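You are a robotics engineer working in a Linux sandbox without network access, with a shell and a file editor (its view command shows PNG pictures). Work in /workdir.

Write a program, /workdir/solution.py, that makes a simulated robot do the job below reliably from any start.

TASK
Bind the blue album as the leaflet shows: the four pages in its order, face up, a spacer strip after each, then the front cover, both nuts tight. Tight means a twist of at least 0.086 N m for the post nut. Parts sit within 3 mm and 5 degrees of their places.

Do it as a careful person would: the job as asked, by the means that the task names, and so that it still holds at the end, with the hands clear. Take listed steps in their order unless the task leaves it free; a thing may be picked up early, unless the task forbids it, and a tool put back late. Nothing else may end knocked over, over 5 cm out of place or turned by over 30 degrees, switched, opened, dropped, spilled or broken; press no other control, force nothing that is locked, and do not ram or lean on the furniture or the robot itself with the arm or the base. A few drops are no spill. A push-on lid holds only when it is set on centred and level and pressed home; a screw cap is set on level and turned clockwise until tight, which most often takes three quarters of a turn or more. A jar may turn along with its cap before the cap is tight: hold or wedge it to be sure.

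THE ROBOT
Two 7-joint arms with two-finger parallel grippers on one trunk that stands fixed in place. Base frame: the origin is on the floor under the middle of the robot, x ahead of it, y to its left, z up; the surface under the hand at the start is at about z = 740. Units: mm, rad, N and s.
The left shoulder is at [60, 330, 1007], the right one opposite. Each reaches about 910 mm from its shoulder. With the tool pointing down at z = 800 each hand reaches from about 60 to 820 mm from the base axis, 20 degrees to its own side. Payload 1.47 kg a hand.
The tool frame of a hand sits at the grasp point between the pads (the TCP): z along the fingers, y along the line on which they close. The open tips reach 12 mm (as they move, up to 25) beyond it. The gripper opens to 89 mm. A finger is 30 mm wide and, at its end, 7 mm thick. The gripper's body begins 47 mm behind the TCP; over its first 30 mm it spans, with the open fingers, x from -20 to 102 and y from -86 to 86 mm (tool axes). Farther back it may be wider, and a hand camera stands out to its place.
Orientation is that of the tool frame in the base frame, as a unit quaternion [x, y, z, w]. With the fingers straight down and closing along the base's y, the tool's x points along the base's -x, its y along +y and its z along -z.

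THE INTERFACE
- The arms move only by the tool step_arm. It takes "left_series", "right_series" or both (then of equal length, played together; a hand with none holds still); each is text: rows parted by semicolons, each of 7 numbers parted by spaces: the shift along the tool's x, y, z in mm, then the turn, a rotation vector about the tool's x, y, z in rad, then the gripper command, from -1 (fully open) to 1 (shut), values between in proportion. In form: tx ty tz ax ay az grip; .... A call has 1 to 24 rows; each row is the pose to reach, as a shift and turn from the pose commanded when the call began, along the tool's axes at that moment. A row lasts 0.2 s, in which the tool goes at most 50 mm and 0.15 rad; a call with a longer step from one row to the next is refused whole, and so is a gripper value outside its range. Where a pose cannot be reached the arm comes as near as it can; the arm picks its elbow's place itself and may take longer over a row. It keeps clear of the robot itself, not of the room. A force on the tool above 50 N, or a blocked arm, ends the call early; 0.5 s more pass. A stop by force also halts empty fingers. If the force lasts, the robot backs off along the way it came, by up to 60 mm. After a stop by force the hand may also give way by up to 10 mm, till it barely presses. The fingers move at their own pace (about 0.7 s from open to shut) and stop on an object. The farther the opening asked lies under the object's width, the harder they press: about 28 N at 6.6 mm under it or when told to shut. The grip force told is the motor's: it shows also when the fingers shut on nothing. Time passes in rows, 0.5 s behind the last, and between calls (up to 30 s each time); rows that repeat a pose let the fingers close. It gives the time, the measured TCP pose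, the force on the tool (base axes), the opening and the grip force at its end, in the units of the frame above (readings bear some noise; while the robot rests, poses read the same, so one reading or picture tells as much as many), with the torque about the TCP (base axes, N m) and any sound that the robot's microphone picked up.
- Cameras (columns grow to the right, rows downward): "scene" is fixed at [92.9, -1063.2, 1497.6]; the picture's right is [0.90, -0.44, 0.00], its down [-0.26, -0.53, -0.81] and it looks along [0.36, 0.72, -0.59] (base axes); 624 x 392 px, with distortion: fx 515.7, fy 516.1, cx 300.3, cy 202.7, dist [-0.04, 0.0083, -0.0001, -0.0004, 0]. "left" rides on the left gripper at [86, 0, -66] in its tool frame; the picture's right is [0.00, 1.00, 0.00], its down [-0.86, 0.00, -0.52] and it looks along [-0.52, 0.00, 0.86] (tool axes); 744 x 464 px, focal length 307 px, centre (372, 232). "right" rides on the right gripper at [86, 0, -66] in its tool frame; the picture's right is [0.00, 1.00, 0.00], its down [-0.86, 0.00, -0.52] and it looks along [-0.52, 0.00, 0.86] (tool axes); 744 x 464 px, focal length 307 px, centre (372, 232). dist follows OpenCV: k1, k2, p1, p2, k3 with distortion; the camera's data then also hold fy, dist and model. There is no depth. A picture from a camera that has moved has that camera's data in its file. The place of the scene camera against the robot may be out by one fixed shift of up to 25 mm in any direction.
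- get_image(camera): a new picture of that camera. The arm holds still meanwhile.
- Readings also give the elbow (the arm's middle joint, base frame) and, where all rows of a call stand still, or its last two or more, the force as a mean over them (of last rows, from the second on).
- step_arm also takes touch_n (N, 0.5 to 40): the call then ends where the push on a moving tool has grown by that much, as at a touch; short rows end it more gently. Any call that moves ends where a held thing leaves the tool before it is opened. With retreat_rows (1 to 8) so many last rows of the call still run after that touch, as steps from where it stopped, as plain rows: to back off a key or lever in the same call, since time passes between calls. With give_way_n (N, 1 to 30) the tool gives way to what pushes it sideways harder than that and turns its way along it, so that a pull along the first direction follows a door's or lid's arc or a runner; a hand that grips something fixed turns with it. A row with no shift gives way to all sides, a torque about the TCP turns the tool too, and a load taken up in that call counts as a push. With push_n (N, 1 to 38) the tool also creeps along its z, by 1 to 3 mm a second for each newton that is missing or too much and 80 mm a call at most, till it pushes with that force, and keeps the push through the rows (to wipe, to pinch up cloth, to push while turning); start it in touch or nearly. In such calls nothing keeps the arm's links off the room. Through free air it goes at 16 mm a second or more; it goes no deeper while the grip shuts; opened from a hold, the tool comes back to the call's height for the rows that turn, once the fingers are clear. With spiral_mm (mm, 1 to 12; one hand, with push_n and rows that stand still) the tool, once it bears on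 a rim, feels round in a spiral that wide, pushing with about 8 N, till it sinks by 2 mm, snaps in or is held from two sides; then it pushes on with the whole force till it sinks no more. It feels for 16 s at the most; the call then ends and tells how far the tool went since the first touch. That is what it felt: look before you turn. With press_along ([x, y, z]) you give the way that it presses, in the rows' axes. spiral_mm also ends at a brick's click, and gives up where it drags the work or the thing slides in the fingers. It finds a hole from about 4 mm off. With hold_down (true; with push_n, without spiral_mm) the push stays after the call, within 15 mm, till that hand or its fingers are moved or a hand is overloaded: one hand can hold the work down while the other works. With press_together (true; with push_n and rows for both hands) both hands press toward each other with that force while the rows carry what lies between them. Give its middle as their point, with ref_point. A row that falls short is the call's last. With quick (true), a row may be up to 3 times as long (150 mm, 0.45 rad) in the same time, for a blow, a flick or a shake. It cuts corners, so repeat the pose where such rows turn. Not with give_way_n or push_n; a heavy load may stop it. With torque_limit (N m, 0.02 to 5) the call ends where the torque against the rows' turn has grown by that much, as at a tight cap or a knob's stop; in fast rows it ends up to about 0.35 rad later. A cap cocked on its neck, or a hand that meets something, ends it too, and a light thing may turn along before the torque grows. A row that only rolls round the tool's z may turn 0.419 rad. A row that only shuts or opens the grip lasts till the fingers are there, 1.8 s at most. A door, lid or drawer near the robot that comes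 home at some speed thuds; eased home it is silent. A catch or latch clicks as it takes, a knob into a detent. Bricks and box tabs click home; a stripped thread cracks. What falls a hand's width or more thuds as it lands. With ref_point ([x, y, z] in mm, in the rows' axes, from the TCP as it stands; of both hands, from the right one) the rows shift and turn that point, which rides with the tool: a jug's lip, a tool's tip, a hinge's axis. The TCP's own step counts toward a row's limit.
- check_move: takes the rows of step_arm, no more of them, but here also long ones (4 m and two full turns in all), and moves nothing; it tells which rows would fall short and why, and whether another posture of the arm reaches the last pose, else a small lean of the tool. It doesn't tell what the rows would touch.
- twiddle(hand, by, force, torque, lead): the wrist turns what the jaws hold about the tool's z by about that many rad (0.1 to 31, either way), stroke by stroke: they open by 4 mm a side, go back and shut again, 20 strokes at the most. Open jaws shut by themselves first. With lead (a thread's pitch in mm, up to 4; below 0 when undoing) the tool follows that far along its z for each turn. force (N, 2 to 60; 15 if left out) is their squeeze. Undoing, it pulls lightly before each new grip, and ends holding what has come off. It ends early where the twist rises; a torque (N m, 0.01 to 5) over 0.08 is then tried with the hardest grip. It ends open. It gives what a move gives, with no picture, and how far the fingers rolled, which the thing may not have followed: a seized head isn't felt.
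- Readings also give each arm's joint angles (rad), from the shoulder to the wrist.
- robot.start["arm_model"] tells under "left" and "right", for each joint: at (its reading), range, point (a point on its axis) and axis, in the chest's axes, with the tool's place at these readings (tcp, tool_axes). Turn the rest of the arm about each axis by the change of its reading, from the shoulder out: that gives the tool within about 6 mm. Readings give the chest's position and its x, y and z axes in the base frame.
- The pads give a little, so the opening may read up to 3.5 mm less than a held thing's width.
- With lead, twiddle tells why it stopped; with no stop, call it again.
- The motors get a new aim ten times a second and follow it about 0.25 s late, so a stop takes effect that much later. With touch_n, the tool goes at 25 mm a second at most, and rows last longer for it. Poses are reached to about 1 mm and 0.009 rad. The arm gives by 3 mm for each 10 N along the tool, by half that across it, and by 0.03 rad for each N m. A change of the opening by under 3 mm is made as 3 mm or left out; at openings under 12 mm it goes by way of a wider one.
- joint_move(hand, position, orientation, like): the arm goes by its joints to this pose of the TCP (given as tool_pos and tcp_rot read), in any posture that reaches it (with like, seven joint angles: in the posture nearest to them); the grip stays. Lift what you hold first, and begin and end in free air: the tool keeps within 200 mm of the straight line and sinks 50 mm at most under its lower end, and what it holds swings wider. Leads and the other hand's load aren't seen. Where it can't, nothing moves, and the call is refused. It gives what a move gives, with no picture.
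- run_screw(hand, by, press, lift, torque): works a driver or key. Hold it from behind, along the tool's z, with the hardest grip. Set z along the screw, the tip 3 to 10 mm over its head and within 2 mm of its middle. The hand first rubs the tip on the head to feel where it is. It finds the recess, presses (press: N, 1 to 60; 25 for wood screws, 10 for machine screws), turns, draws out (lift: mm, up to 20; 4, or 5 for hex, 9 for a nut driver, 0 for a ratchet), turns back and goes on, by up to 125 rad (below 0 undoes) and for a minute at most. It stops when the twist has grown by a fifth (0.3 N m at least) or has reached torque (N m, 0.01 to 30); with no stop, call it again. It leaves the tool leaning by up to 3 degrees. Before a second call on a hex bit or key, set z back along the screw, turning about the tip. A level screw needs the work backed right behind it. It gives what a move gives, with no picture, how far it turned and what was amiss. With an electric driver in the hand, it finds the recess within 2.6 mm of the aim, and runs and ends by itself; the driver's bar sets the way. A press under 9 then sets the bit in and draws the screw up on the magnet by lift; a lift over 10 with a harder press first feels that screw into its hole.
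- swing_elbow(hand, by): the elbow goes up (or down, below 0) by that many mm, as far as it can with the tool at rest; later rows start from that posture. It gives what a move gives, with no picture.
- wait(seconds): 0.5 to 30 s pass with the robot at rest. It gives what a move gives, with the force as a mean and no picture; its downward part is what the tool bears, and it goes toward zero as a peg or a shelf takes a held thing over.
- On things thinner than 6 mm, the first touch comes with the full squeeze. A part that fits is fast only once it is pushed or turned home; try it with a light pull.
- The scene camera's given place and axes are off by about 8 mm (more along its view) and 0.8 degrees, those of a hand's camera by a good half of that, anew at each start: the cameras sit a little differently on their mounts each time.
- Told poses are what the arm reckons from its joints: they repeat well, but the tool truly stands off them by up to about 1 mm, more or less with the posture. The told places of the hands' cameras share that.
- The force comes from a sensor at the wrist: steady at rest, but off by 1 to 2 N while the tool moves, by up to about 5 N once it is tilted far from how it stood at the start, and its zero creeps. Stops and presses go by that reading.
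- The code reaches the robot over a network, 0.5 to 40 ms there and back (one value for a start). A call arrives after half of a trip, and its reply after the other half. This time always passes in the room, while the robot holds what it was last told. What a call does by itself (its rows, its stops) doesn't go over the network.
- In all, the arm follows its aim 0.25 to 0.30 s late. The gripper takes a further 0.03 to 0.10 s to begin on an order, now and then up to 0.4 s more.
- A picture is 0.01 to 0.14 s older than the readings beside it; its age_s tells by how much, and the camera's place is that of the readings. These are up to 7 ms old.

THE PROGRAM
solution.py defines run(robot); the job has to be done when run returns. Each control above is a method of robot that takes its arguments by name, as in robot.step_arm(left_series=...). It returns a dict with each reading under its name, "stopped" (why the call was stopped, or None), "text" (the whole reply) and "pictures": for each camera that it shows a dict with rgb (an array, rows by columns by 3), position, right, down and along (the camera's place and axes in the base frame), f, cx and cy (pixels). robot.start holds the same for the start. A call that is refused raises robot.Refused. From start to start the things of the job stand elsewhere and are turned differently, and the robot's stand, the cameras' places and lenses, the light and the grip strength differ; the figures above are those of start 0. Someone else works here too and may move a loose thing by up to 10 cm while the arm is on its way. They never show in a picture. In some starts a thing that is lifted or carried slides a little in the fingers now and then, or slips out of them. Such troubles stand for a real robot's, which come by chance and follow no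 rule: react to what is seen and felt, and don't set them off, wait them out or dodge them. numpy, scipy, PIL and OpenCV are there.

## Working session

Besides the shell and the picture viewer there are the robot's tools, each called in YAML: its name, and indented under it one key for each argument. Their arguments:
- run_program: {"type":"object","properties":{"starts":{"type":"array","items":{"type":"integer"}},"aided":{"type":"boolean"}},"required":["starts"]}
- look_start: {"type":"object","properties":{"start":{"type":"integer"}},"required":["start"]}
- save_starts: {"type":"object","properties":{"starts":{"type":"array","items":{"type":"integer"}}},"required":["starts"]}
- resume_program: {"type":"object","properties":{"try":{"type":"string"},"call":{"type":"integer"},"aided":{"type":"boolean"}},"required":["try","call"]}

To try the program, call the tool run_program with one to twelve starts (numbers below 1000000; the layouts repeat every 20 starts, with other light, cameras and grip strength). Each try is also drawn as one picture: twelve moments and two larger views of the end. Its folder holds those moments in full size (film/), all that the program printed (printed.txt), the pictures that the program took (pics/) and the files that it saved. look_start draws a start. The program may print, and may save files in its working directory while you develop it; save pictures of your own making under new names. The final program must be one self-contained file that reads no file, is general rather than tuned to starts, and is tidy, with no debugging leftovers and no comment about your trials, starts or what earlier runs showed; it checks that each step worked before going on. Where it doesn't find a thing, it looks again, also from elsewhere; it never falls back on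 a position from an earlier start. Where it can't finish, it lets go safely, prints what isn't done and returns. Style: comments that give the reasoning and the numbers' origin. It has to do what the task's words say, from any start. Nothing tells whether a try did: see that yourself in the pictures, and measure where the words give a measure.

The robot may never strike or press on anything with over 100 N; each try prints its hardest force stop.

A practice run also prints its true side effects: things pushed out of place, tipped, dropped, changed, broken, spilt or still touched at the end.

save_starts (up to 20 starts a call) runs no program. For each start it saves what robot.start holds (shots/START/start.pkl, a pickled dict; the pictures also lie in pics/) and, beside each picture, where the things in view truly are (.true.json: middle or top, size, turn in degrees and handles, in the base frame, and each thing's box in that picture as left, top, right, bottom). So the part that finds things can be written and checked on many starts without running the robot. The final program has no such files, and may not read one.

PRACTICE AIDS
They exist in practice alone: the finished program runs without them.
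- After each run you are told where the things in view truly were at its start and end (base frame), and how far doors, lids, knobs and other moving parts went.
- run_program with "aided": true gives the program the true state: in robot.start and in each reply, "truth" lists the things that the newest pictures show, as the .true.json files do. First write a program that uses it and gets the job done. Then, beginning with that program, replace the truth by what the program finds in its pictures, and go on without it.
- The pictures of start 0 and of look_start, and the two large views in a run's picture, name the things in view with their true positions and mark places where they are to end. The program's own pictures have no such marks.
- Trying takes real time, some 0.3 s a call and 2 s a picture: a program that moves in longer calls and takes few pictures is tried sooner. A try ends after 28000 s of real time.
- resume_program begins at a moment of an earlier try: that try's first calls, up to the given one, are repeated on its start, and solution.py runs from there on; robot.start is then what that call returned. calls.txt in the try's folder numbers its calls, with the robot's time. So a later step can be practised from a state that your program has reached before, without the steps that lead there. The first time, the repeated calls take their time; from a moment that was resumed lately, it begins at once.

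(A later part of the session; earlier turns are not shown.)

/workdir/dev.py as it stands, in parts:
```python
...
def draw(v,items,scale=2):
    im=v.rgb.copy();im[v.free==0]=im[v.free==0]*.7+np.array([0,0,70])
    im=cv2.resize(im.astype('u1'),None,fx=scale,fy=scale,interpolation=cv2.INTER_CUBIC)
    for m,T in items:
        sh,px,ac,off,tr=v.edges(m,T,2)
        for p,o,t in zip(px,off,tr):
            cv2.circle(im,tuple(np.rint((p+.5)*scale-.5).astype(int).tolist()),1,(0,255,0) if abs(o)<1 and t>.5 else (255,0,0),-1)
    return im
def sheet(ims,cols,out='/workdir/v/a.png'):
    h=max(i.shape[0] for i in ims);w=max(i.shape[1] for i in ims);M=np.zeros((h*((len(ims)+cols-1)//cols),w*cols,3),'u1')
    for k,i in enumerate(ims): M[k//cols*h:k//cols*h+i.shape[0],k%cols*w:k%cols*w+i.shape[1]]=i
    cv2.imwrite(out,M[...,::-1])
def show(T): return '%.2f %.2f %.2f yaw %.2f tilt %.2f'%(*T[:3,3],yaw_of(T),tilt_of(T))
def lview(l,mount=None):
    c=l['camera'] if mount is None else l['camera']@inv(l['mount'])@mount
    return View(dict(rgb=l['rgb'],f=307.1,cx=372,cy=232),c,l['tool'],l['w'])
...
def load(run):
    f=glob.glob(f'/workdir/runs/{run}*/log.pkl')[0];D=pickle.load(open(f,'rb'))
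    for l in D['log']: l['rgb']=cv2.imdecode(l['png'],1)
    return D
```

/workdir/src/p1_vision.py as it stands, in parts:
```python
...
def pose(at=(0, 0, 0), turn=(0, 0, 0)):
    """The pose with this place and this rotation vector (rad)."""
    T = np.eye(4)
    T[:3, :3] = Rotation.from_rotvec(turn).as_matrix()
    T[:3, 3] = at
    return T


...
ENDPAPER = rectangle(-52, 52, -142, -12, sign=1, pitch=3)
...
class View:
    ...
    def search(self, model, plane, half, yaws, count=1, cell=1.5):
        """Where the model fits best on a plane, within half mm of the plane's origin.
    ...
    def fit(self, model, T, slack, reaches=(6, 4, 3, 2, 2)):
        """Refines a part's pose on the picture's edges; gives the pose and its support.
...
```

```bash
cd /workdir; grep -v EXTRA runs/015_start25/dbg.txt | head -30; echo; grep -v EXTRA runs/015_start31/dbg.txt | cut -c1-260 | sed -n 20,90p
```

```text
[2 p-1 8s] joint_move left 0 [-1.84  1.04  2.16  2.37 -0.8   1.55 -2.46]
[4 p-1 14s] joint_move right 0 [-1.84  1.05  2.17  2.37 -0.8   1.55 -2.46]
[6 p0 17s] back 1.0 479.16 164.10 761.10 y0.01 t0.49 [array([38.93, 45.79, 71.02], dtype=float32), array([68.81, 74.31, 79.91], dtype=float32)]
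[8 p1 19s] cal 0.97 [-1.25  0.6   1.69  2.32 -0.71  1.03 -2.25]
[10 p2 21s] cal 1.0 [-0.12  0.67  1.06  1.8  -0.8   1.44 -1.93]
[12 p3 23s] cal 1.0 [-1.52  0.58  1.91  2.69 -1.07  0.47 -1.86]
[14 p4 27s] cal 1.0 [-1.31  0.18  1.84  2.52 -0.05  0.41 -0.5 ]
[16 p5 30s] cal 1.0 [-0.43  0.62  1.05  1.86 -0.43  0.98 -1.32]
[18 p6 33s] cal 1.0 [-0.47  0.59  1.29  2.01 -0.67  1.06 -2.  ]
[18 p6 33s] CAL left [2.63 3.17 9.46] [0.32 0.24 0.11] 485.58 168.45 753.60 y0.02 t0.00 0.28
[20 p7 34s] near 1.0 485.71 168.70 753.95 y0.01 t0.15
[22 p8 36s] leaflet 0.7 653.31 33.02 740.95 y-75.00 t60.00 [[0.5, 0.04, 0.0, 0.02], [0.0, 0.51, 0.0, 0.0], [0.0, 0.04, 0.38, 0.01], [0.0, 0.0, 0.01, 0.44]]
[24 p9 41s] seen [('teal', '331.62 383.18 752.60 y3.03 t0.34'), ('yellow', '493.46 383.24 752.34 y-3.02 t0.21'), ('blue', '325.04 168.13 753.35 y-2.42 t0.74'), ('steel', '397.31 214.24 766.04 y-0.00 t0.03'), ('wood', '498.27 429.03 758.78 y169.43 t0.45'), ('wood', '335.17 445.21 758.72 y-1.96 t0.52')]
[27 p10 49s] cal 0.75 [-0.47  0.66  1.32  1.99 -0.73  1.1  -1.96]
[29 p11 51s] cal 0.8 [ 0.54  1.05  0.86  0.97 -0.86  1.75 -1.91]
[31 p12 53s] cal 0.74 [-0.47  0.44  1.32  2.3  -1.05  0.51 -1.52]
[33 p13 57s] cal 1.0 [-0.04  0.43  0.89  2.09 -0.49  0.52  0.11]
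[35 p14 60s] cal 1.0 [ 0.08  0.93  0.98  1.35 -0.62  1.16 -1.05]
[37 p15 62s] cal 0.81 [ 0.19  0.93  1.1   1.4  -0.83  1.31 -1.82]
[39 p16 64s] cal 1.0 [-0.48  0.68  1.35  1.99 -0.75  1.12 -1.94]
[41 p17 66s] cal 0.65 [ 0.53  1.05  0.88  0.98 -0.87  1.75 -1.9 ]
[43 p18 68s] cal 0.74 [-0.5   0.48  1.36  2.3  -1.1   0.55 -1.5 ]
[45 p19 72s] cal 1.0 [-0.07  0.45  0.93  2.09 -0.56  0.53  0.15]
[47 p20 75s] cal 0.68 [ 0.07  0.96  1.02  1.35 -0.65  1.18 -1.04]
[49 p21 78s] cal 0.81 [ 0.18  0.95  1.13  1.39 -0.86  1.33 -1.8 ]
[50 p21 81s] END 7.935053037

[37 p15 59s] CAL right [ 3.34 -0.77  3.9 ] [ 0.6  -0.19 -0.1 ] 586.92 -32.56 747.86 y-0.16 t0.00 1.29
[39 p16 61s] near 1.0 587.54 -31.13 747.50 y-0.26 t0.58
[41 p17 64s] seen [('pink', '434.41 -247.74 745.03 y1.73 t0.52'), ('black', '592.78 -248.54 744.14 y-2.14 t0.49'), ('blue', '427.01 -33.44 744.58 y-2.42 t1.03'), ('steel', '497.93 -215.96 759.72 y-0.00 t0.04'), ('wood', '451.99 -454.60 752.57 y143.30 t0.64'), 
[41 p17 64s] FETCH pink page right 434.41 -247.74 745.03 y1.73 t0.52 hold 0.00 -82.00 25.50 y0.00 t0.00
[43 p18 70s] confirm pink page 0.98 435.52 -246.93 744.92 y1.72 t0.70 True
[50 p19 76s] confirm pink page 0.93 436.23 -246.21 745.04 y1.78 t0.72 True
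[52 p19 79s] down 0.05 0.30 5.07 y0.16 t0.35 [ 0.  -0.4  0.1]
[53 p19 80s] grip 30.0 0.34 0.28 6.27 y0.16 t0.20 [-0.7 -1.5  2.8]
[56 p20 85s] in hand [0.9, 0.9, 0.9] 0.43 -83.73 31.73 y0.51 t0.07
[60 p20 91s] work 0 11 10.9 0.23 0.46 52.15 y0.09 t0.34 [-0.1 -0.5 -0.6]
[61 p21 91s] in hand [0.87, 0.87, 0.86] 0.82 -83.55 31.35 y0.60 t0.08
[62 p21 94s] work 0 58.5 58.5 -0.51 -0.18 4.47 y-0.00 t0.31 [ 0.6 -0.5 -0.6]
[63 p21 95s] seat -1.1 [ 0.2 -0.2  0.3]
[67 p22 99s] confirm pink page 0.95 586.53 -32.07 749.87 y-0.12 t0.53 True
[67 p22 99s] seated? -1.00 -0.95 -0.63 y0.14 t0.53
[67 p22 99s] FETCH spacer strip right 451.99 -454.60 752.57 y-36.70 t0.64 hold 0.00 0.00 16.50 y0.00 t0.00
[69 p23 102s] confirm spacer strip 0.98 453.98 -455.07 752.23 y-36.68 t0.97 True
[72 p24 104s] confirm spacer strip 1.0 454.79 -454.91 752.06 y-36.62 t0.93 True
[74 p24 107s] down -0.24 0.90 5.65 y0.26 t0.32 [-0.5  0.1  0.6]
[78 p25 112s] seen [('wood', '451.87 -454.66 752.56 y143.41 t10.41')]
[78 p25 112s] FETCH spacer strip right 451.87 -454.66 752.56 y-36.59 t10.41 hold 0.00 0.00 16.50 y0.00 t0.00
[80 p26 119s] confirm spacer strip 0.94 453.98 -453.94 753.10 y-36.52 t9.07 True
[82 p27 120s] confirm spacer strip 0.95 455.24 -454.31 751.92 y-36.57 t6.41 True
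[84 p27 123s] down 0.12 0.00 7.94 y0.03 t0.12 [-0.5 -0.4  0.6]
[88 p28 128s] seen [('wood', '451.53 -454.70 753.87 y143.62 t4.19')]
[88 p28 128s] FETCH spacer strip right 451.53 -454.70 753.87 y-36.38 t4.19 hold 0.00 0.00 16.50 y0.00 t0.00
[90 p29 134s] confirm spacer strip 0.97 453.61 -454.47 752.78 y-36.56 t3.27 True
[92 p30 136s] confirm spacer strip 1.0 455.04 -454.63 751.90 y-36.60 t1.07 True
[94 p30 138s] down -0.66 0.44 5.89 y-0.23 t0.31 [ 0.1 -0.1  0.4]
[98 p31 143s] seen [('wood', '451.62 -454.79 753.69 y143.47 t11.98')]
[98 p31 143s] FETCH spacer strip right 451.62 -454.79 753.69 y-36.53 t11.98 hold 0.00 0.00 16.50 y0.00 t0.00
[100 p32 150s] confirm spacer strip 0.94 453.78 -453.92 753.58 y-36.53 t10.38 True
[102 p33 151s] confirm spacer strip 0.9 454.73 -454.10 752.72 y-36.55 t8.48 True
[104 p33 154s] down -0.49 -0.20 8.07 y0.21 t0.26 [-0.1 -0.4 -0.1]
[108 p34 159s] seen [('wood', '451.87 -454.42 752.53 y143.39 t7.88')]
[108 p34 159s] FETCH spacer strip right 451.87 -454.42 752.53 y-36.61 t7.88 hold 0.00 0.00 16.50 y0.00 t0.00
[110 p35 166s] confirm spacer strip 0.95 454.21 -454.19 752.41 y-36.61 t7.40 True
[112 p36 167s] confirm spacer strip 0.98 455.17 -454.34 751.94 y-36.56 t4.73 True
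[114 p36 169s] down -0.16 0.06 7.33 y0.04 t0.16 [-0.4 -0.2  0.4]
[118 p37 174s] seen [('wood', '451.88 -454.59 753.15 y143.46 t10.79')]
[118 p37 174s] FETCH spacer strip right 451.88 -454.59 753.15 y-36.54 t10.79 hold 0.00 0.00 16.50 y0.00 t0.00
[120 p38 181s] confirm spacer strip 0.93 453.73 -453.94 753.28 y-36.50 t9.51 True
[123 p39 183s] confirm spacer strip 0.95 455.20 -454.43 751.92 y-36.56 t7.15 True
[125 p39 186s] down 0.44 0.90 8.17 y-0.14 t0.09 [ 0.2 -0.3 -0.2]
[129 p40 191s] seen [('wood', '451.90 -454.03 752.13 y143.29 t4.51')]
[129 p40 191s] FETCH spacer strip right 451.90 -454.03 752.13 y-36.71 t4.51 hold 0.00 0.00 16.50 y0.00 t0.00
[131 p41 198s] confirm spacer strip 0.98 454.04 -454.51 752.53 y-36.54 t3.70 True
[135 p42 201s] confirm spacer strip 1.0 454.99 -454.58 751.99 y-36.63 t2.07 True
[137 p42 203s] down -0.53 0.05 6.42 y0.02 t0.26 [-0.1 -0.1 -0.1]
[141 p43 208s] seen [('wood', '451.76 -454.44 752.30 y143.22 t4.24')]
[141 p43 208s] FETCH spacer strip right 451.76 -454.44 752.30 y-36.78 t4.24 hold 0.00 0.00 16.50 y0.00 t0.00
[143 p44 215s] confirm spacer strip 0.98 454.40 -454.64 752.33 y-36.66 t3.18 True
[145 p45 216s] confirm spacer strip 0.99 454.99 -454.77 752.10 y-36.59 t1.10 True
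[147 p45 219s] down 0.00 0.37 5.90 y-0.03 t0.30 [-0.6  0.1  0.7]
[151 p46 224s] seen [('wood', '451.78 -454.65 754.12 y143.46 t9.54')]
[151 p46 224s] FETCH spacer strip right 451.78 -454.65 754.12 y-36.54 t9.54 hold 0.00 0.00 16.50 y0.00 t0.00
[153 p47 231s] confirm spacer strip 0.94 453.57 -454.15 753.35 y-36.53 t8.69 True
[160 p48 237s] confirm spacer strip 0.97 454.85 -454.23 752.32 y-36.53 t6.28 True
[162 p48 239s] down 0.23 -0.05 7.63 y-0.01 t0.13 [ 0.  -0.2 -0.1]
[166 p49 244s] seen [('wood', '451.93 -454.48 752.44 y143.36 t6.37')]
[166 p49 244s] FETCH spacer strip right 451.93 -454.48 752.44 y-36.64 t6.37 hold 0.00 0.00 16.50 y0.00 t0.00
[168 p50 251s] confirm spacer strip 0.95 454.15 -454.28 752.45 y-36.57 t5.20 True
[173 p51 255s] confirm spacer strip 1.0 455.17 -454.60 751.75 y-36.60 t2.64 True
[175 p51 257s] down -0.09 -0.23 6.88 y-0.13 t0.16 [-0.4  0.3  0.3]
[179 p52 262s] seen [('wood', '452.06 -454.40 752.72 y143.36 t10.63')]
[179 p52 262s] FETCH spacer strip right 452.06 -454.40 752.72 y-36.64 t10.63 hold 0.00 0.00 16.50 y0.00 t0.00
[181 p53 269s] confirm spacer strip 0.95 454.04 -454.19 753.37 y-36.55 t8.98 True
[184 p54 271s] confirm spacer strip 0.95 455.15 -454.28 752.12 y-36.54 t6.50 True
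[186 p54 274s] down -0.33 0.61 7.76 y-0.22 t0.08 [-0.5 -0.1  0.7]
[190 p55 279s] seen [('wood', '451.89 -454.67 752.36 y143.29 t7.77')]
[190 p55 279s] FETCH spacer strip right 451.89 -454.67 752.36 y-36.71 t7.77 hold 0.00 0.00 16.50 y0.00 t0.00
```

```bash
cd /workdir; grep -v 'EXTRA get_image' runs/015_start22/dbg.txt | cut -c1-260 | tail -75
```

```text
[217 p57 319s] down 0.03 -1.02 -0.80 y-0.04 t0.21 [-0.6  0.   0.5]
[218 p57 320s] grip 18.0 0.12 -1.13 -0.40 y-0.04 t0.13 [-0.5 -0.7  1.5]
[221 p58 326s] in hand [0.96, 0.97, 0.49] 0.11 -0.08 16.28 y0.14 t0.67
[223 p58 330s] work 0 11 10.8 -0.07 0.20 58.17 y-0.14 t0.27 [-0.2  0.  -0.1]
[224 p59 330s] in hand [0.84, 0.84, 0.48] 0.01 0.23 16.62 y0.12 t1.24
[225 p59 332s] work 0 19.5 19.8 -0.37 -0.43 49.23 y-0.11 t0.85 [-0.3  0.  -0.1]
[226 p59 333s] seat 1.5 [-0.2 -0.1 -0.1]
[230 p60 338s] confirm spacer strip 0.88 534.48 18.40 801.04 y-0.27 t0.74 True
[230 p60 338s] seated? -1.04 -0.15 -0.50 y-0.15 t0.74
[230 p60 338s] FETCH front cover left 373.53 18.10 754.22 y-1.58 t0.73 hold 0.00 -82.00 25.50 y0.00 t0.00
[232 p61 340s] confirm front cover 0.91 375.70 18.52 752.86 y-2.11 t0.96 True
[234 p62 341s] confirm front cover 0.84 375.59 18.18 753.30 y-2.00 t0.78 True
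[236 p62 345s] EXTRA step_arm {'stopped in row 7 (left hand)': "the force on the tool changed by as much as was asked; the commanded pose now lies on the row's line, as far along as the tool got"}
[236 p62 345s] down 0.52 -0.75 -1.26 y-0.40 t0.08 [-0.6  0.7  1.3]
[237 p62 346s] grip 30.0 0.51 -0.74 -0.06 y-0.52 t0.20 [-0.2  0.   2.9]
[240 p63 351s] in hand [0.84, 0.84, 0.84] 0.28 -82.56 25.64 y-0.12 t0.29
[242 p63 355s] work 0 11 11.1 -0.18 0.10 52.88 y0.24 t0.19 [-0.1 -0.1 -0.7]
[243 p64 355s] in hand [0.8, 0.8, 0.4] 0.67 -82.37 25.64 y-0.06 t0.31
[243 p64 355s] work 0 10.5 11.1 -0.46 -0.10 52.86 y0.18 t0.17 [-0.1 -0.1 -0.7]
[244 p64 356s] EXTRA step_arm {'stopped in row 3 (left hand)': "the force on the tool changed by as much as was asked; the commanded pose now lies on the row's line, as far along as the tool got"}
[244 p64 356s] seat 1.3 [-0.1 -0.3  0.2]
[248 p65 360s] confirm front cover 0.92 534.72 18.85 804.68 y-0.04 t1.15 True
[248 p65 360s] seated? -0.81 0.30 -0.87 y0.08 t1.15
[248 p65 360s] FETCH post nut right 444.23 -164.15 766.73 y-0.00 t0.03 hold 0.00 0.00 9.50 y0.00 t0.00
[251 p66 366s] confirm post nut 0.29 443.06 -164.76 766.72 y0.00 t0.03 True
[253 p67 368s] seen [('steel', '447.48 60.46 766.69 y-0.00 t0.04')]
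[253 p67 368s] FETCH post nut left 447.48 60.46 766.69 y-0.00 t0.04 hold 0.00 0.00 9.50 y0.00 t0.00
[256 p68 377s] confirm post nut 1.0 447.53 62.99 766.75 y-0.00 t0.05 True
[261 p69 381s] confirm post nut 1.0 447.24 63.46 766.36 y0.00 t0.05 True
[264 p69 385s] down -0.44 -0.45 4.44 y0.23 t0.21 [-0.1 -0.1  0. ]
[265 p69 386s] grip 24.5 -0.44 -0.25 4.34 y0.23 t0.06 [0.  0.1 0. ]
[268 p70 390s] in hand [0.96, 0.92, 0.91] -1.21 0.07 14.36 y0.23 t0.06
[270 p70 393s] EXTRA step_arm {'stopped in row 6 (left hand)': "the force on the tool changed by as much as was asked; the commanded pose now lies on the row's line, as far along as the tool got"}
[270 p70 393s] work 0 3 -0.4 31.78 -0.23 76.39 y0.12 t0.07 [-0.4  0.   0.3]
[272 p70 399s] work 1.0 3 1.3 32.21 -0.55 74.69 y0.12 t0.10 [-0.1  0.3  2.6]
[273 p70 404s] work 1.0 3 2.3 31.91 -0.35 73.69 y0.12 t0.10 [-0.8  1.3  4.2]
[274 p70 406s] EXTRA step_arm {'stopped in row 4 (left hand)': "the force on the tool changed by as much as was asked; the commanded pose now lies on the row's line, as far along as the tool got"}
[274 p70 406s] nut on 2.2 [0.1 0.2 0.6]
[275 p70 465s] EXTRA twiddle {'fingers rolled': 16.406, 'strokes': 6}
[279 p71 468s] confirm post nut 0.85 567.39 18.86 824.50 y-0.12 t0.05 True
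[280 p71 528s] EXTRA twiddle {'fingers rolled': 15.533, 'strokes': 6}
[286 p72 532s] confirm post nut 0.75 567.45 19.09 822.20 y-0.12 t0.03 True
[287 p72 575s] STOP twiddle the twist at the wrist rose to the torque asked for
[287 p72 575s] EXTRA twiddle {'fingers rolled': 6.318, 'strokes': 5}
[289 p73 577s] confirm post nut 0.81 567.49 18.07 821.42 y-0.12 t0.01 True
[290 p73 588s] STOP twiddle the twist at the wrist rose to the torque asked for
[290 p73 588s] EXTRA twiddle {'fingers rolled': 0.017, 'strokes': 2}
[294 p73 600s] joint_move left 0 [-1.83  1.04  2.16  2.36 -0.8   1.55 -2.46]
[296 p74 603s] confirm post nut 1.0 566.13 18.37 823.21 y-0.12 t0.03 True
[296 p74 603s] seated? -1.40 -0.11 1.66 y-0.00 t0.03
[298 p75 606s] seen []
[301 p76 614s] seen []
[304 p77 622s] seen [('steel', '667.92 558.59 765.59 y-0.00 t0.04')]
[304 p77 622s] FETCH post nut left 667.92 558.59 765.59 y-0.00 t0.04 hold 0.00 0.00 9.50 y0.00 t0.00
[306 p78 630s] confirm post nut 0.61 666.63 558.42 765.49 y-0.00 t0.03 True
[308 p79 631s] seen []
[310 p80 640s] seen []
[313 p81 648s] seen []
[316 p82 656s] seen [('steel', '667.66 558.79 765.59 y-0.00 t0.04')]
[316 p82 656s] FETCH post nut left 667.66 558.79 765.59 y-0.00 t0.04 hold 0.00 0.00 9.50 y0.00 t0.00
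[318 p83 663s] confirm post nut 0.54 666.67 558.38 765.52 y-0.00 t0.04 True
[320 p84 665s] seen []
[322 p85 673s] seen []
[325 p86 682s] seen []
[328 p87 690s] seen [('steel', '667.73 559.13 765.61 y-0.00 t0.04')]
[328 p87 690s] FETCH post nut left 667.73 559.13 765.61 y-0.00 t0.04 hold 0.00 0.00 9.50 y0.00 t0.00
[330 p88 698s] confirm post nut 0.56 667.98 559.08 765.57 y-0.00 t0.04 True
[332 p89 699s] seen []
[334 p90 707s] seen []
[337 p91 715s] seen []
[340 p92 723s] seen [('steel', '667.56 558.64 765.56 y-0.00 t0.03')]
[340 p92 723s] FETCH post nut left 667.56 558.64 765.56 y-0.00 t0.03 hold 0.00 0.00 9.50 y0.00 t0.00
[342 p93 731s] confirm post nut 0.57 666.40 558.24 765.49 y-0.00 t0.03 True
[344 p94 733s] seen [('steel', '900.00 530.98 765.44 y0.00 t0.03')]
[345 p94 740s] END 100.021900154
```

```bash
cd /workdir; cat > a1.py <<'E'
from dev import *
D=load('015_start25');L=D['log']
alb=D['hands']['left'][2]
ims=[]
for k in (10,11,12,13,15,17):
    v=lview(L[k])
    middle=alb@pose((0,-77,0))
    _,T=v.search(ENDPAPER,middle,40,range(-9,10,3))[0]
    T2,s=v.fit(ENDPAPER,T,(10,10,10,5,5,5),(14,10,6,4,3,2,2))
    print(k,s,show(T),show(T2))
    ims.append(draw(v,[(ENDPAPER,T2)],1))
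sheet(ims,2)
E
python3 a1.py; grep -v EXTRA runs/015_start31/dbg.txt | cut -c1-200 | sed -n 1,20p
```

```text
10 1.0 476.71 159.70 753.95 yaw 0.01 tilt 0.00 482.73 165.49 747.47 yaw 0.32 tilt 0.19
11 1.0 482.71 165.70 753.95 yaw 0.01 tilt 0.00 483.25 163.69 748.49 yaw 0.30 tilt 0.15
12 0.855272966542571 475.21 162.70 753.95 yaw 0.01 tilt 0.00 480.20 167.25 748.18 yaw 0.39 tilt 2.92
13 1.0 481.21 173.20 753.95 yaw 0.01 tilt 0.00 483.20 171.27 748.06 yaw 0.30 tilt 0.06
15 1.0 482.71 167.20 753.95 yaw 0.01 tilt 0.00 483.61 165.72 747.81 yaw 0.34 tilt 0.41
17 1.0 482.71 165.70 753.95 yaw 0.01 tilt 0.00 483.21 163.86 748.67 yaw 0.28 tilt 0.14
[2 p-1 6s] joint_move left 0 [-1.84  1.05  2.16  2.36 -0.8   1.55 -2.46]
[4 p-1 12s] joint_move right 0 [-1.84  1.04  2.16  2.37 -0.8   1.55 -2.46]
[6 p0 15s] back 1.0 586.17 -26.81 763.67 y0.04 t0.40 [array([54.98, 61.75, 85.04], dtype=float32), array([83.66, 87.71, 88.98], dtype=float32)]
[8 p1 17s] cal 0.97 [-0.17  0.82  1.07  1.54 -0.75  1.24 -2.12]
[10 p2 18s] cal 0.99 [ 0.52  1.08  0.81  0.86 -0.87  1.75 -2.04]
[12 p3 20s] cal 1.0 [-0.26  0.66  1.09  1.96 -1.04  0.63 -1.72]
[14 p4 24s] cal 1.0 [ 0.07  0.68  0.77  1.69 -0.55  0.68 -0.01]
[16 p5 27s] cal 1.0 [ 0.26  1.11  0.87  0.87 -0.6   1.36 -1.24]
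[18 p6 30s] cal 1.0 [ 0.39  1.09  0.95  0.9  -0.81  1.46 -2.06]
[18 p6 30s] CAL left [-2.79 -5.6   8.93] [-0.04 -0.39 -0.  ] 585.64 -31.60 754.59 y-0.06 t0.00 0.21
[20 p7 31s] near 1.0 585.31 -31.53 755.02 y-0.04 t0.16
[22 p8 33s] leaflet 0.69 750.03 -46.38 742.02 y-100.00 t60.00 [[0.48, 0.04, 0.01, 0.01], [0.0, 0.49, 0.01, 0.0], [0.0, 0.07, 0.45, 0.02], [0.0, 0.0, 0.08, 0.43]]
[24 p9 38s] seen [('teal', '431.77 183.17 753.29 y2.97 t0.33'), ('yellow', '593.84 182.97 753.36 y-3.04 t0.20'), ('blue', '423.90 -31.01 755.08 y-2.06 t0.36'), ('wood', '465.24 250.92 759.64 y154.82 t
[27 p10 46s] cal 1.0 [-0.9   0.84  1.43  1.92 -0.9   1.24 -2.3 ]
[29 p11 48s] cal 1.0 [-0.08  0.93  1.08  1.42 -1.01  1.62 -2.07]
[31 p12 50s] cal 0.89 [-1.16  0.82  1.55  2.35 -1.21  0.68 -1.97]
[33 p13 54s] cal 1.0 [-0.78  0.56  1.22  2.16 -0.58  0.59 -0.26]
[35 p14 57s] cal 0.98 [-0.32  1.    1.11  1.33 -0.71  1.29 -1.35]
[37 p15 59s] cal 1.0 [-0.38  0.93  1.29  1.63 -0.93  1.32 -2.06]
[37 p15 59s] CAL right [ 3.34 -0.77  3.9 ] [ 0.6  -0.19 -0.1 ] 586.92 -32.56 747.86 y-0.16 t0.00 1.29
```

View /workdir/v/a.png

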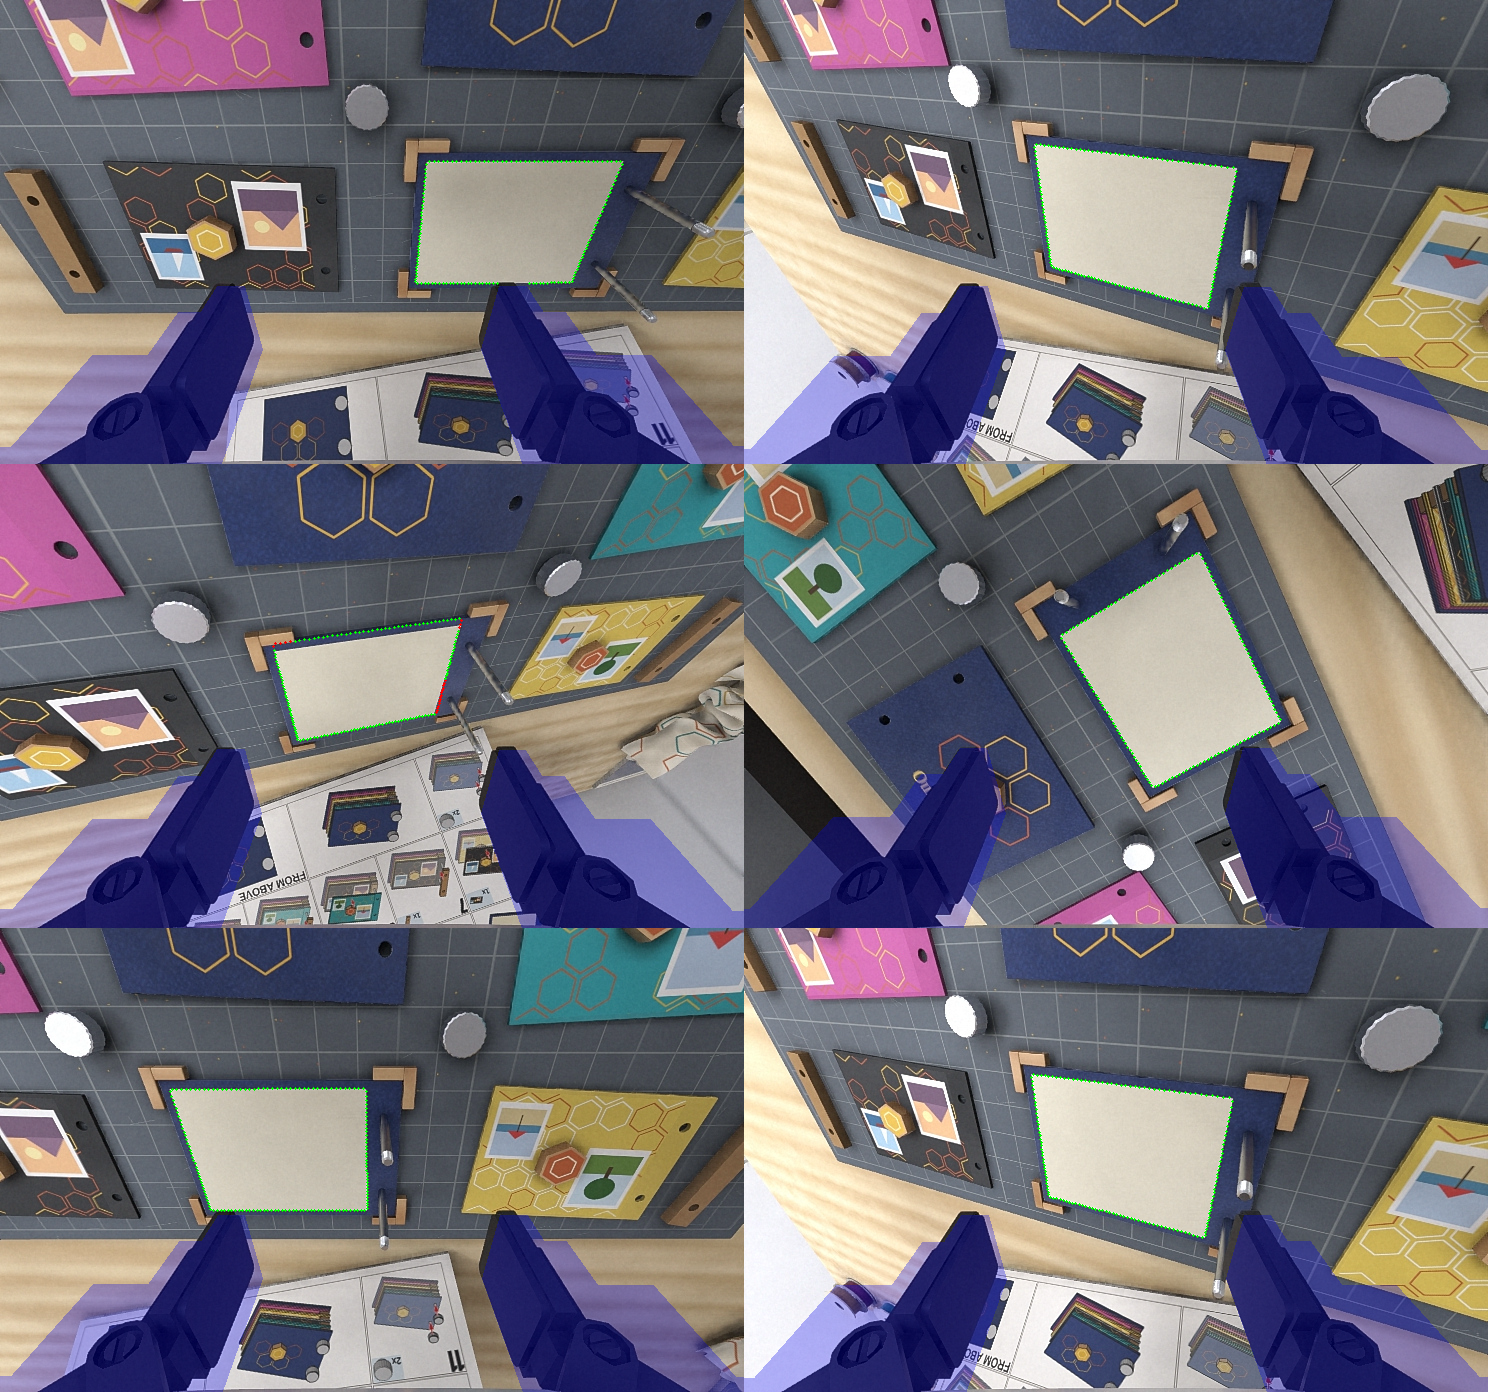

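```bash
cd /workdir; grep -v 'EXTRA' runs/015_start22/dbg.txt | cut -c1-420 | sed -n 1,75p | grep -n 'seen\|FETCH\|CAL\|near'; cat > a2.py <<'E'
from dev import *
D=load('015_start22');L=D['log']
ims=[]
for k in (17,18,19,20,66,67):
    v=lview(L[k]); ims.append(v.rgb.astype('u1'))
sheet(ims,2)
E
python3 a2.py
```

```text
10:[18 p6 32s] CAL left [-0.04  0.91 -0.1 ] [ 0.4  -0.13  0.02] 535.32 18.41 753.65 y-0.15 t0.00 0.46
11:[20 p7 34s] near 1.0 535.52 18.54 753.54 y-0.12 t0.18
13:[24 p9 40s] seen [('teal', '381.36 232.93 752.59 y2.90 t0.42'), ('yellow', '543.35 232.63 751.97 y-3.16 t0.32'), ('blue', '373.30 18.32 753.98 y-2.07 t0.28'), ('steel', '446.65 63.82 765.73 y-0.00 t0.04'), ('wood', '385.31 295.14 758.30 y177.82 t0.34'), ('wood', '539.07 294.42 758.45 y1.86 t0.48')]
20:[37 p15 63s] CAL right [-1.63 -1.54  4.37] [ 0.23  0.13 -0.25] 535.56 16.32 754.22 y0.14 t0.00 0.26
21:[39 p16 64s] near 1.0 535.42 16.09 754.52 y0.18 t0.13
22:[41 p17 68s] seen [('pink', '382.08 -198.48 753.76 y2.17 t0.34'), ('black', '541.35 -198.00 753.06 y-1.79 t0.13'), ('blue', '373.53 18.10 754.22 y-1.58 t0.73'), ('steel', '446.27 -164.99 766.77 y-0.00 t0.03'), ('wood', '398.13 -409.39 759.12 y170.01 t0.14'), ('wood', '539.54 -395.55 759.59 y177.20 t0.41')]
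23:[41 p17 68s] FETCH pink page right 382.08 -198.48 753.76 y2.17 t0.34 hold 0.00 -82.00 25.50 y0.00 t0.00
35:[61 p22 100s] FETCH spacer strip right 398.13 -409.39 759.12 y-9.99 t0.14 hold 0.00 0.00 16.50 y0.00 t0.00
48:[84 p27 137s] FETCH yellow page left 543.35 232.63 751.97 y-3.16 t0.32 hold 0.00 -82.00 25.50 y0.00 t0.00
60:[108 p32 170s] FETCH spacer strip right 539.54 -395.55 759.59 y-2.80 t0.41 hold 0.00 0.00 16.50 y0.00 t0.00
72:[129 p37 201s] FETCH black page right 541.35 -198.00 753.06 y-1.79 t0.13 hold 0.00 -82.00 25.50 y0.00 t0.00
75:[137 p40 209s] seen [('black', '494.69 -200.61 753.64 y-25.29 t0.24'), ('steel', '444.23 -164.15 766.73 y-0.00 t0.03')]
```

View /workdir/v/a.png

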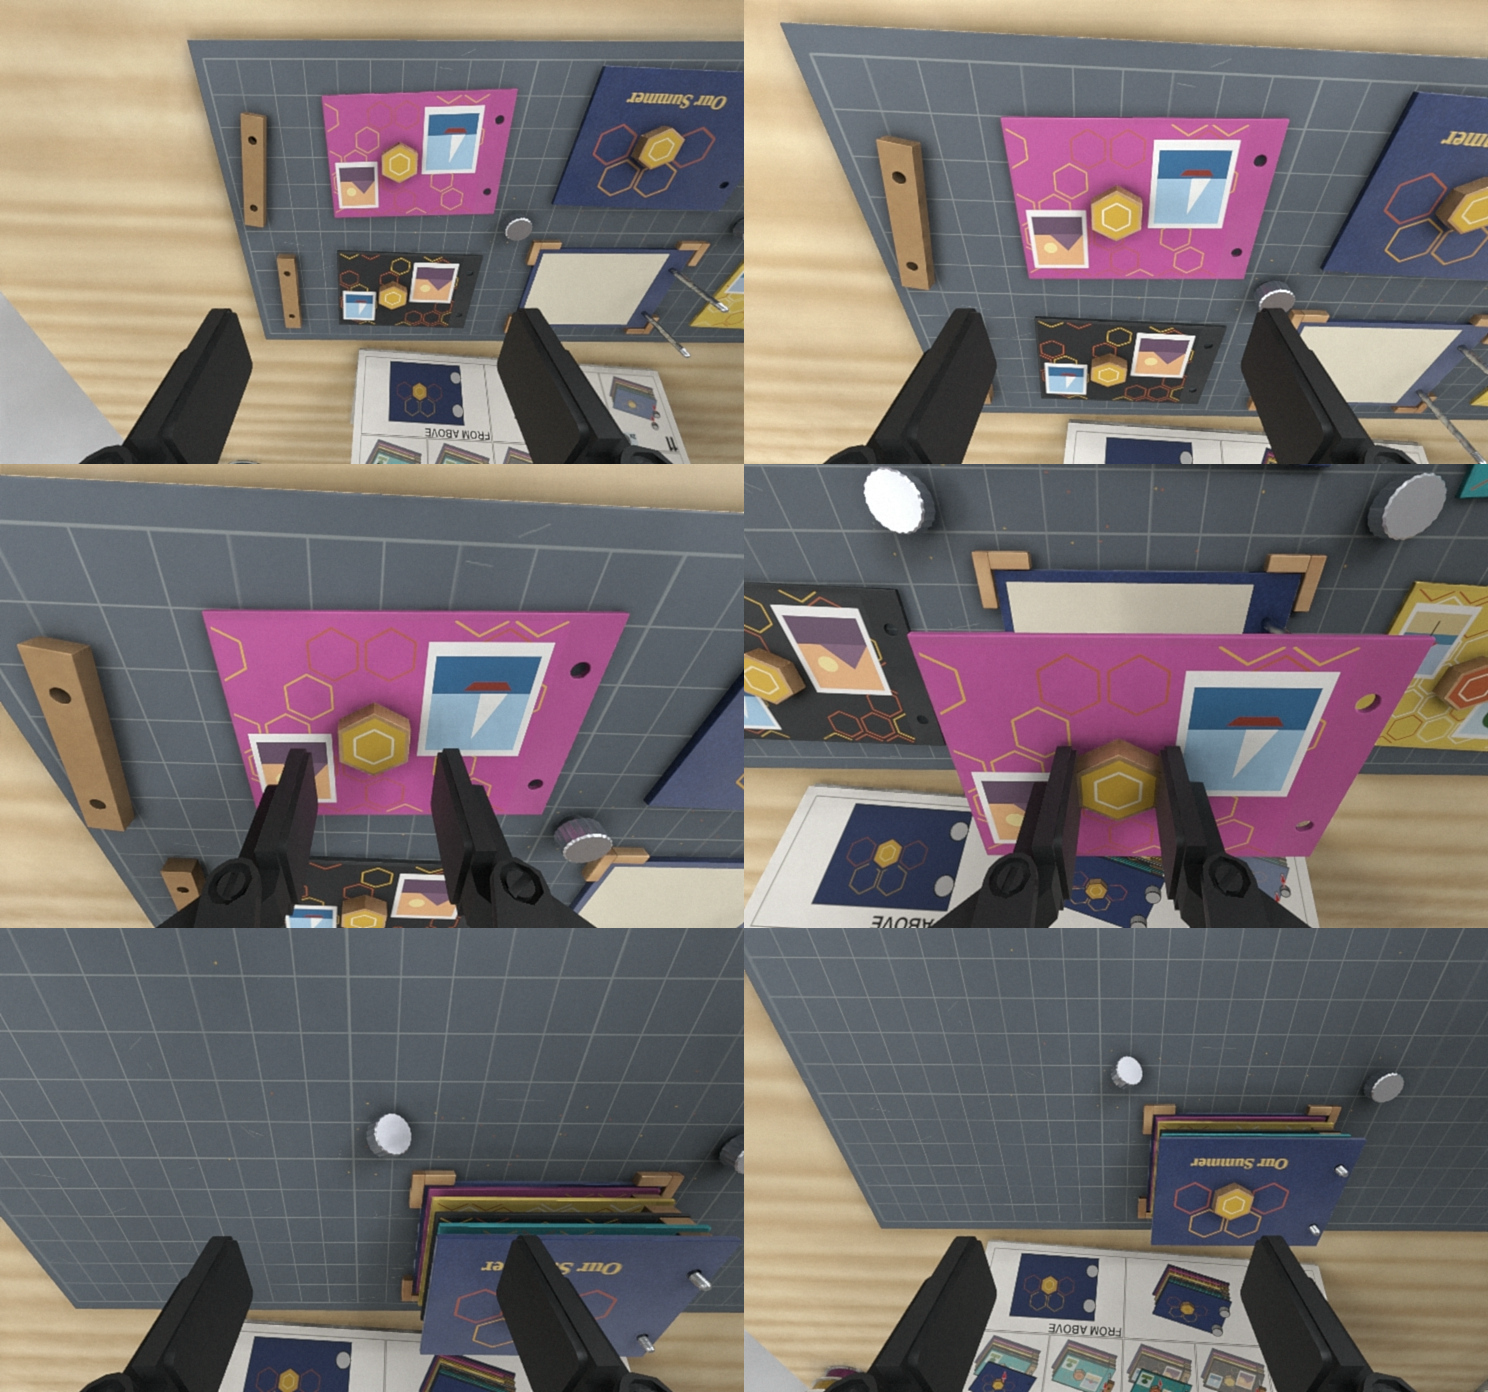

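```bash
cd /workdir; grep -v 'EXTRA' runs/015_start22/dbg.txt | cut -c1-220 | sed -n 72,90p; cat > a2.py <<'E'
from dev import *
D=load('015_start22');L=D['log']
ims=[]
for k in (39,40,41,42,43):
    v=lview(L[k]); ims.append(v.rgb.astype('u1'))
v=lview(L[66]); ims.append(cv2.resize(v.rgb[160:276,296:482].astype('u1'),None,fx=4,fy=4,interpolation=cv2.INTER_CUBIC))
sheet(ims,2)
E
python3 a2.py; ls runs/015_start22; ls runs/015_start22/film
```

```text
[129 p37 201s] FETCH black page right 541.35 -198.00 753.06 y-1.79 t0.13 hold 0.00 -82.00 25.50 y0.00 t0.00
[131 p38 204s] confirm black page 0.95 542.08 -199.20 753.00 y-1.89 t0.11 True
[135 p39 207s] confirm black page 0.06 542.15 -197.60 752.08 y-1.48 t0.36 True
[137 p40 209s] seen [('black', '494.69 -200.61 753.64 y-25.29 t0.24'), ('steel', '444.23 -164.15 766.73 y-0.00 t0.03')]
[137 p40 209s] FETCH black page right 494.69 -200.61 753.64 y-25.29 t0.24 hold 0.00 -82.00 25.50 y0.00 t0.00
[139 p41 216s] confirm black page 0.97 495.19 -200.23 753.24 y-25.24 t0.06 True
[145 p42 221s] confirm black page 0.9 495.66 -200.45 752.82 y-25.16 t0.21 True
[147 p42 225s] down 0.76 0.62 -2.17 y-0.13 t0.37 [-0.1 -0.4  0.5]
[148 p42 226s] grip 30.0 1.15 0.26 -0.86 y-0.13 t0.19 [-1.3 -1.5  4.2]
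[151 p43 231s] in hand [0.83, 0.83, 0.67] 1.70 -81.68 24.58 y-0.05 t0.43
[155 p43 237s] work 0 11 11.1 0.30 -0.22 51.91 y-0.01 t0.26 [ 0.  -0.5 -0.2]
[156 p44 237s] in hand [0.79, 0.79, 0.25] 1.50 -81.69 24.23 y0.04 t0.40
[157 p44 240s] work 0 34.5 34.4 0.52 -0.21 28.58 y-0.10 t0.26 [ 0.  -0.2 -0.3]
[158 p44 241s] seat 0.8 [-0.1 -0.5  2.3]
[162 p45 245s] confirm black page 0.89 535.82 15.75 780.55 y0.23 t0.65 True
[162 p45 245s] seated? 0.40 -0.34 -0.97 y0.05 t0.65
[162 p45 245s] FETCH spacer strip left 385.31 295.14 758.30 y-2.18 t0.34 hold 0.00 0.00 16.50 y0.00 t0.00
[165 p46 250s] confirm spacer strip 1.0 385.75 295.44 758.52 y-2.12 t0.44 True
[168 p47 252s] confirm spacer strip 0.99 385.96 295.13 758.29 y-2.14 t0.46 True
calls.txt
dbg.txt
film
film.png
log.pkl
pics
printed.txt
solution.py
00_0s.png
01_27s.png
02_60s.png
03_86s.png
04_112s.png
05_143s.png
06_193s.png
07_241s.png
08_302s.png
09_377s.png
10_606s.png
11_740s.png
```

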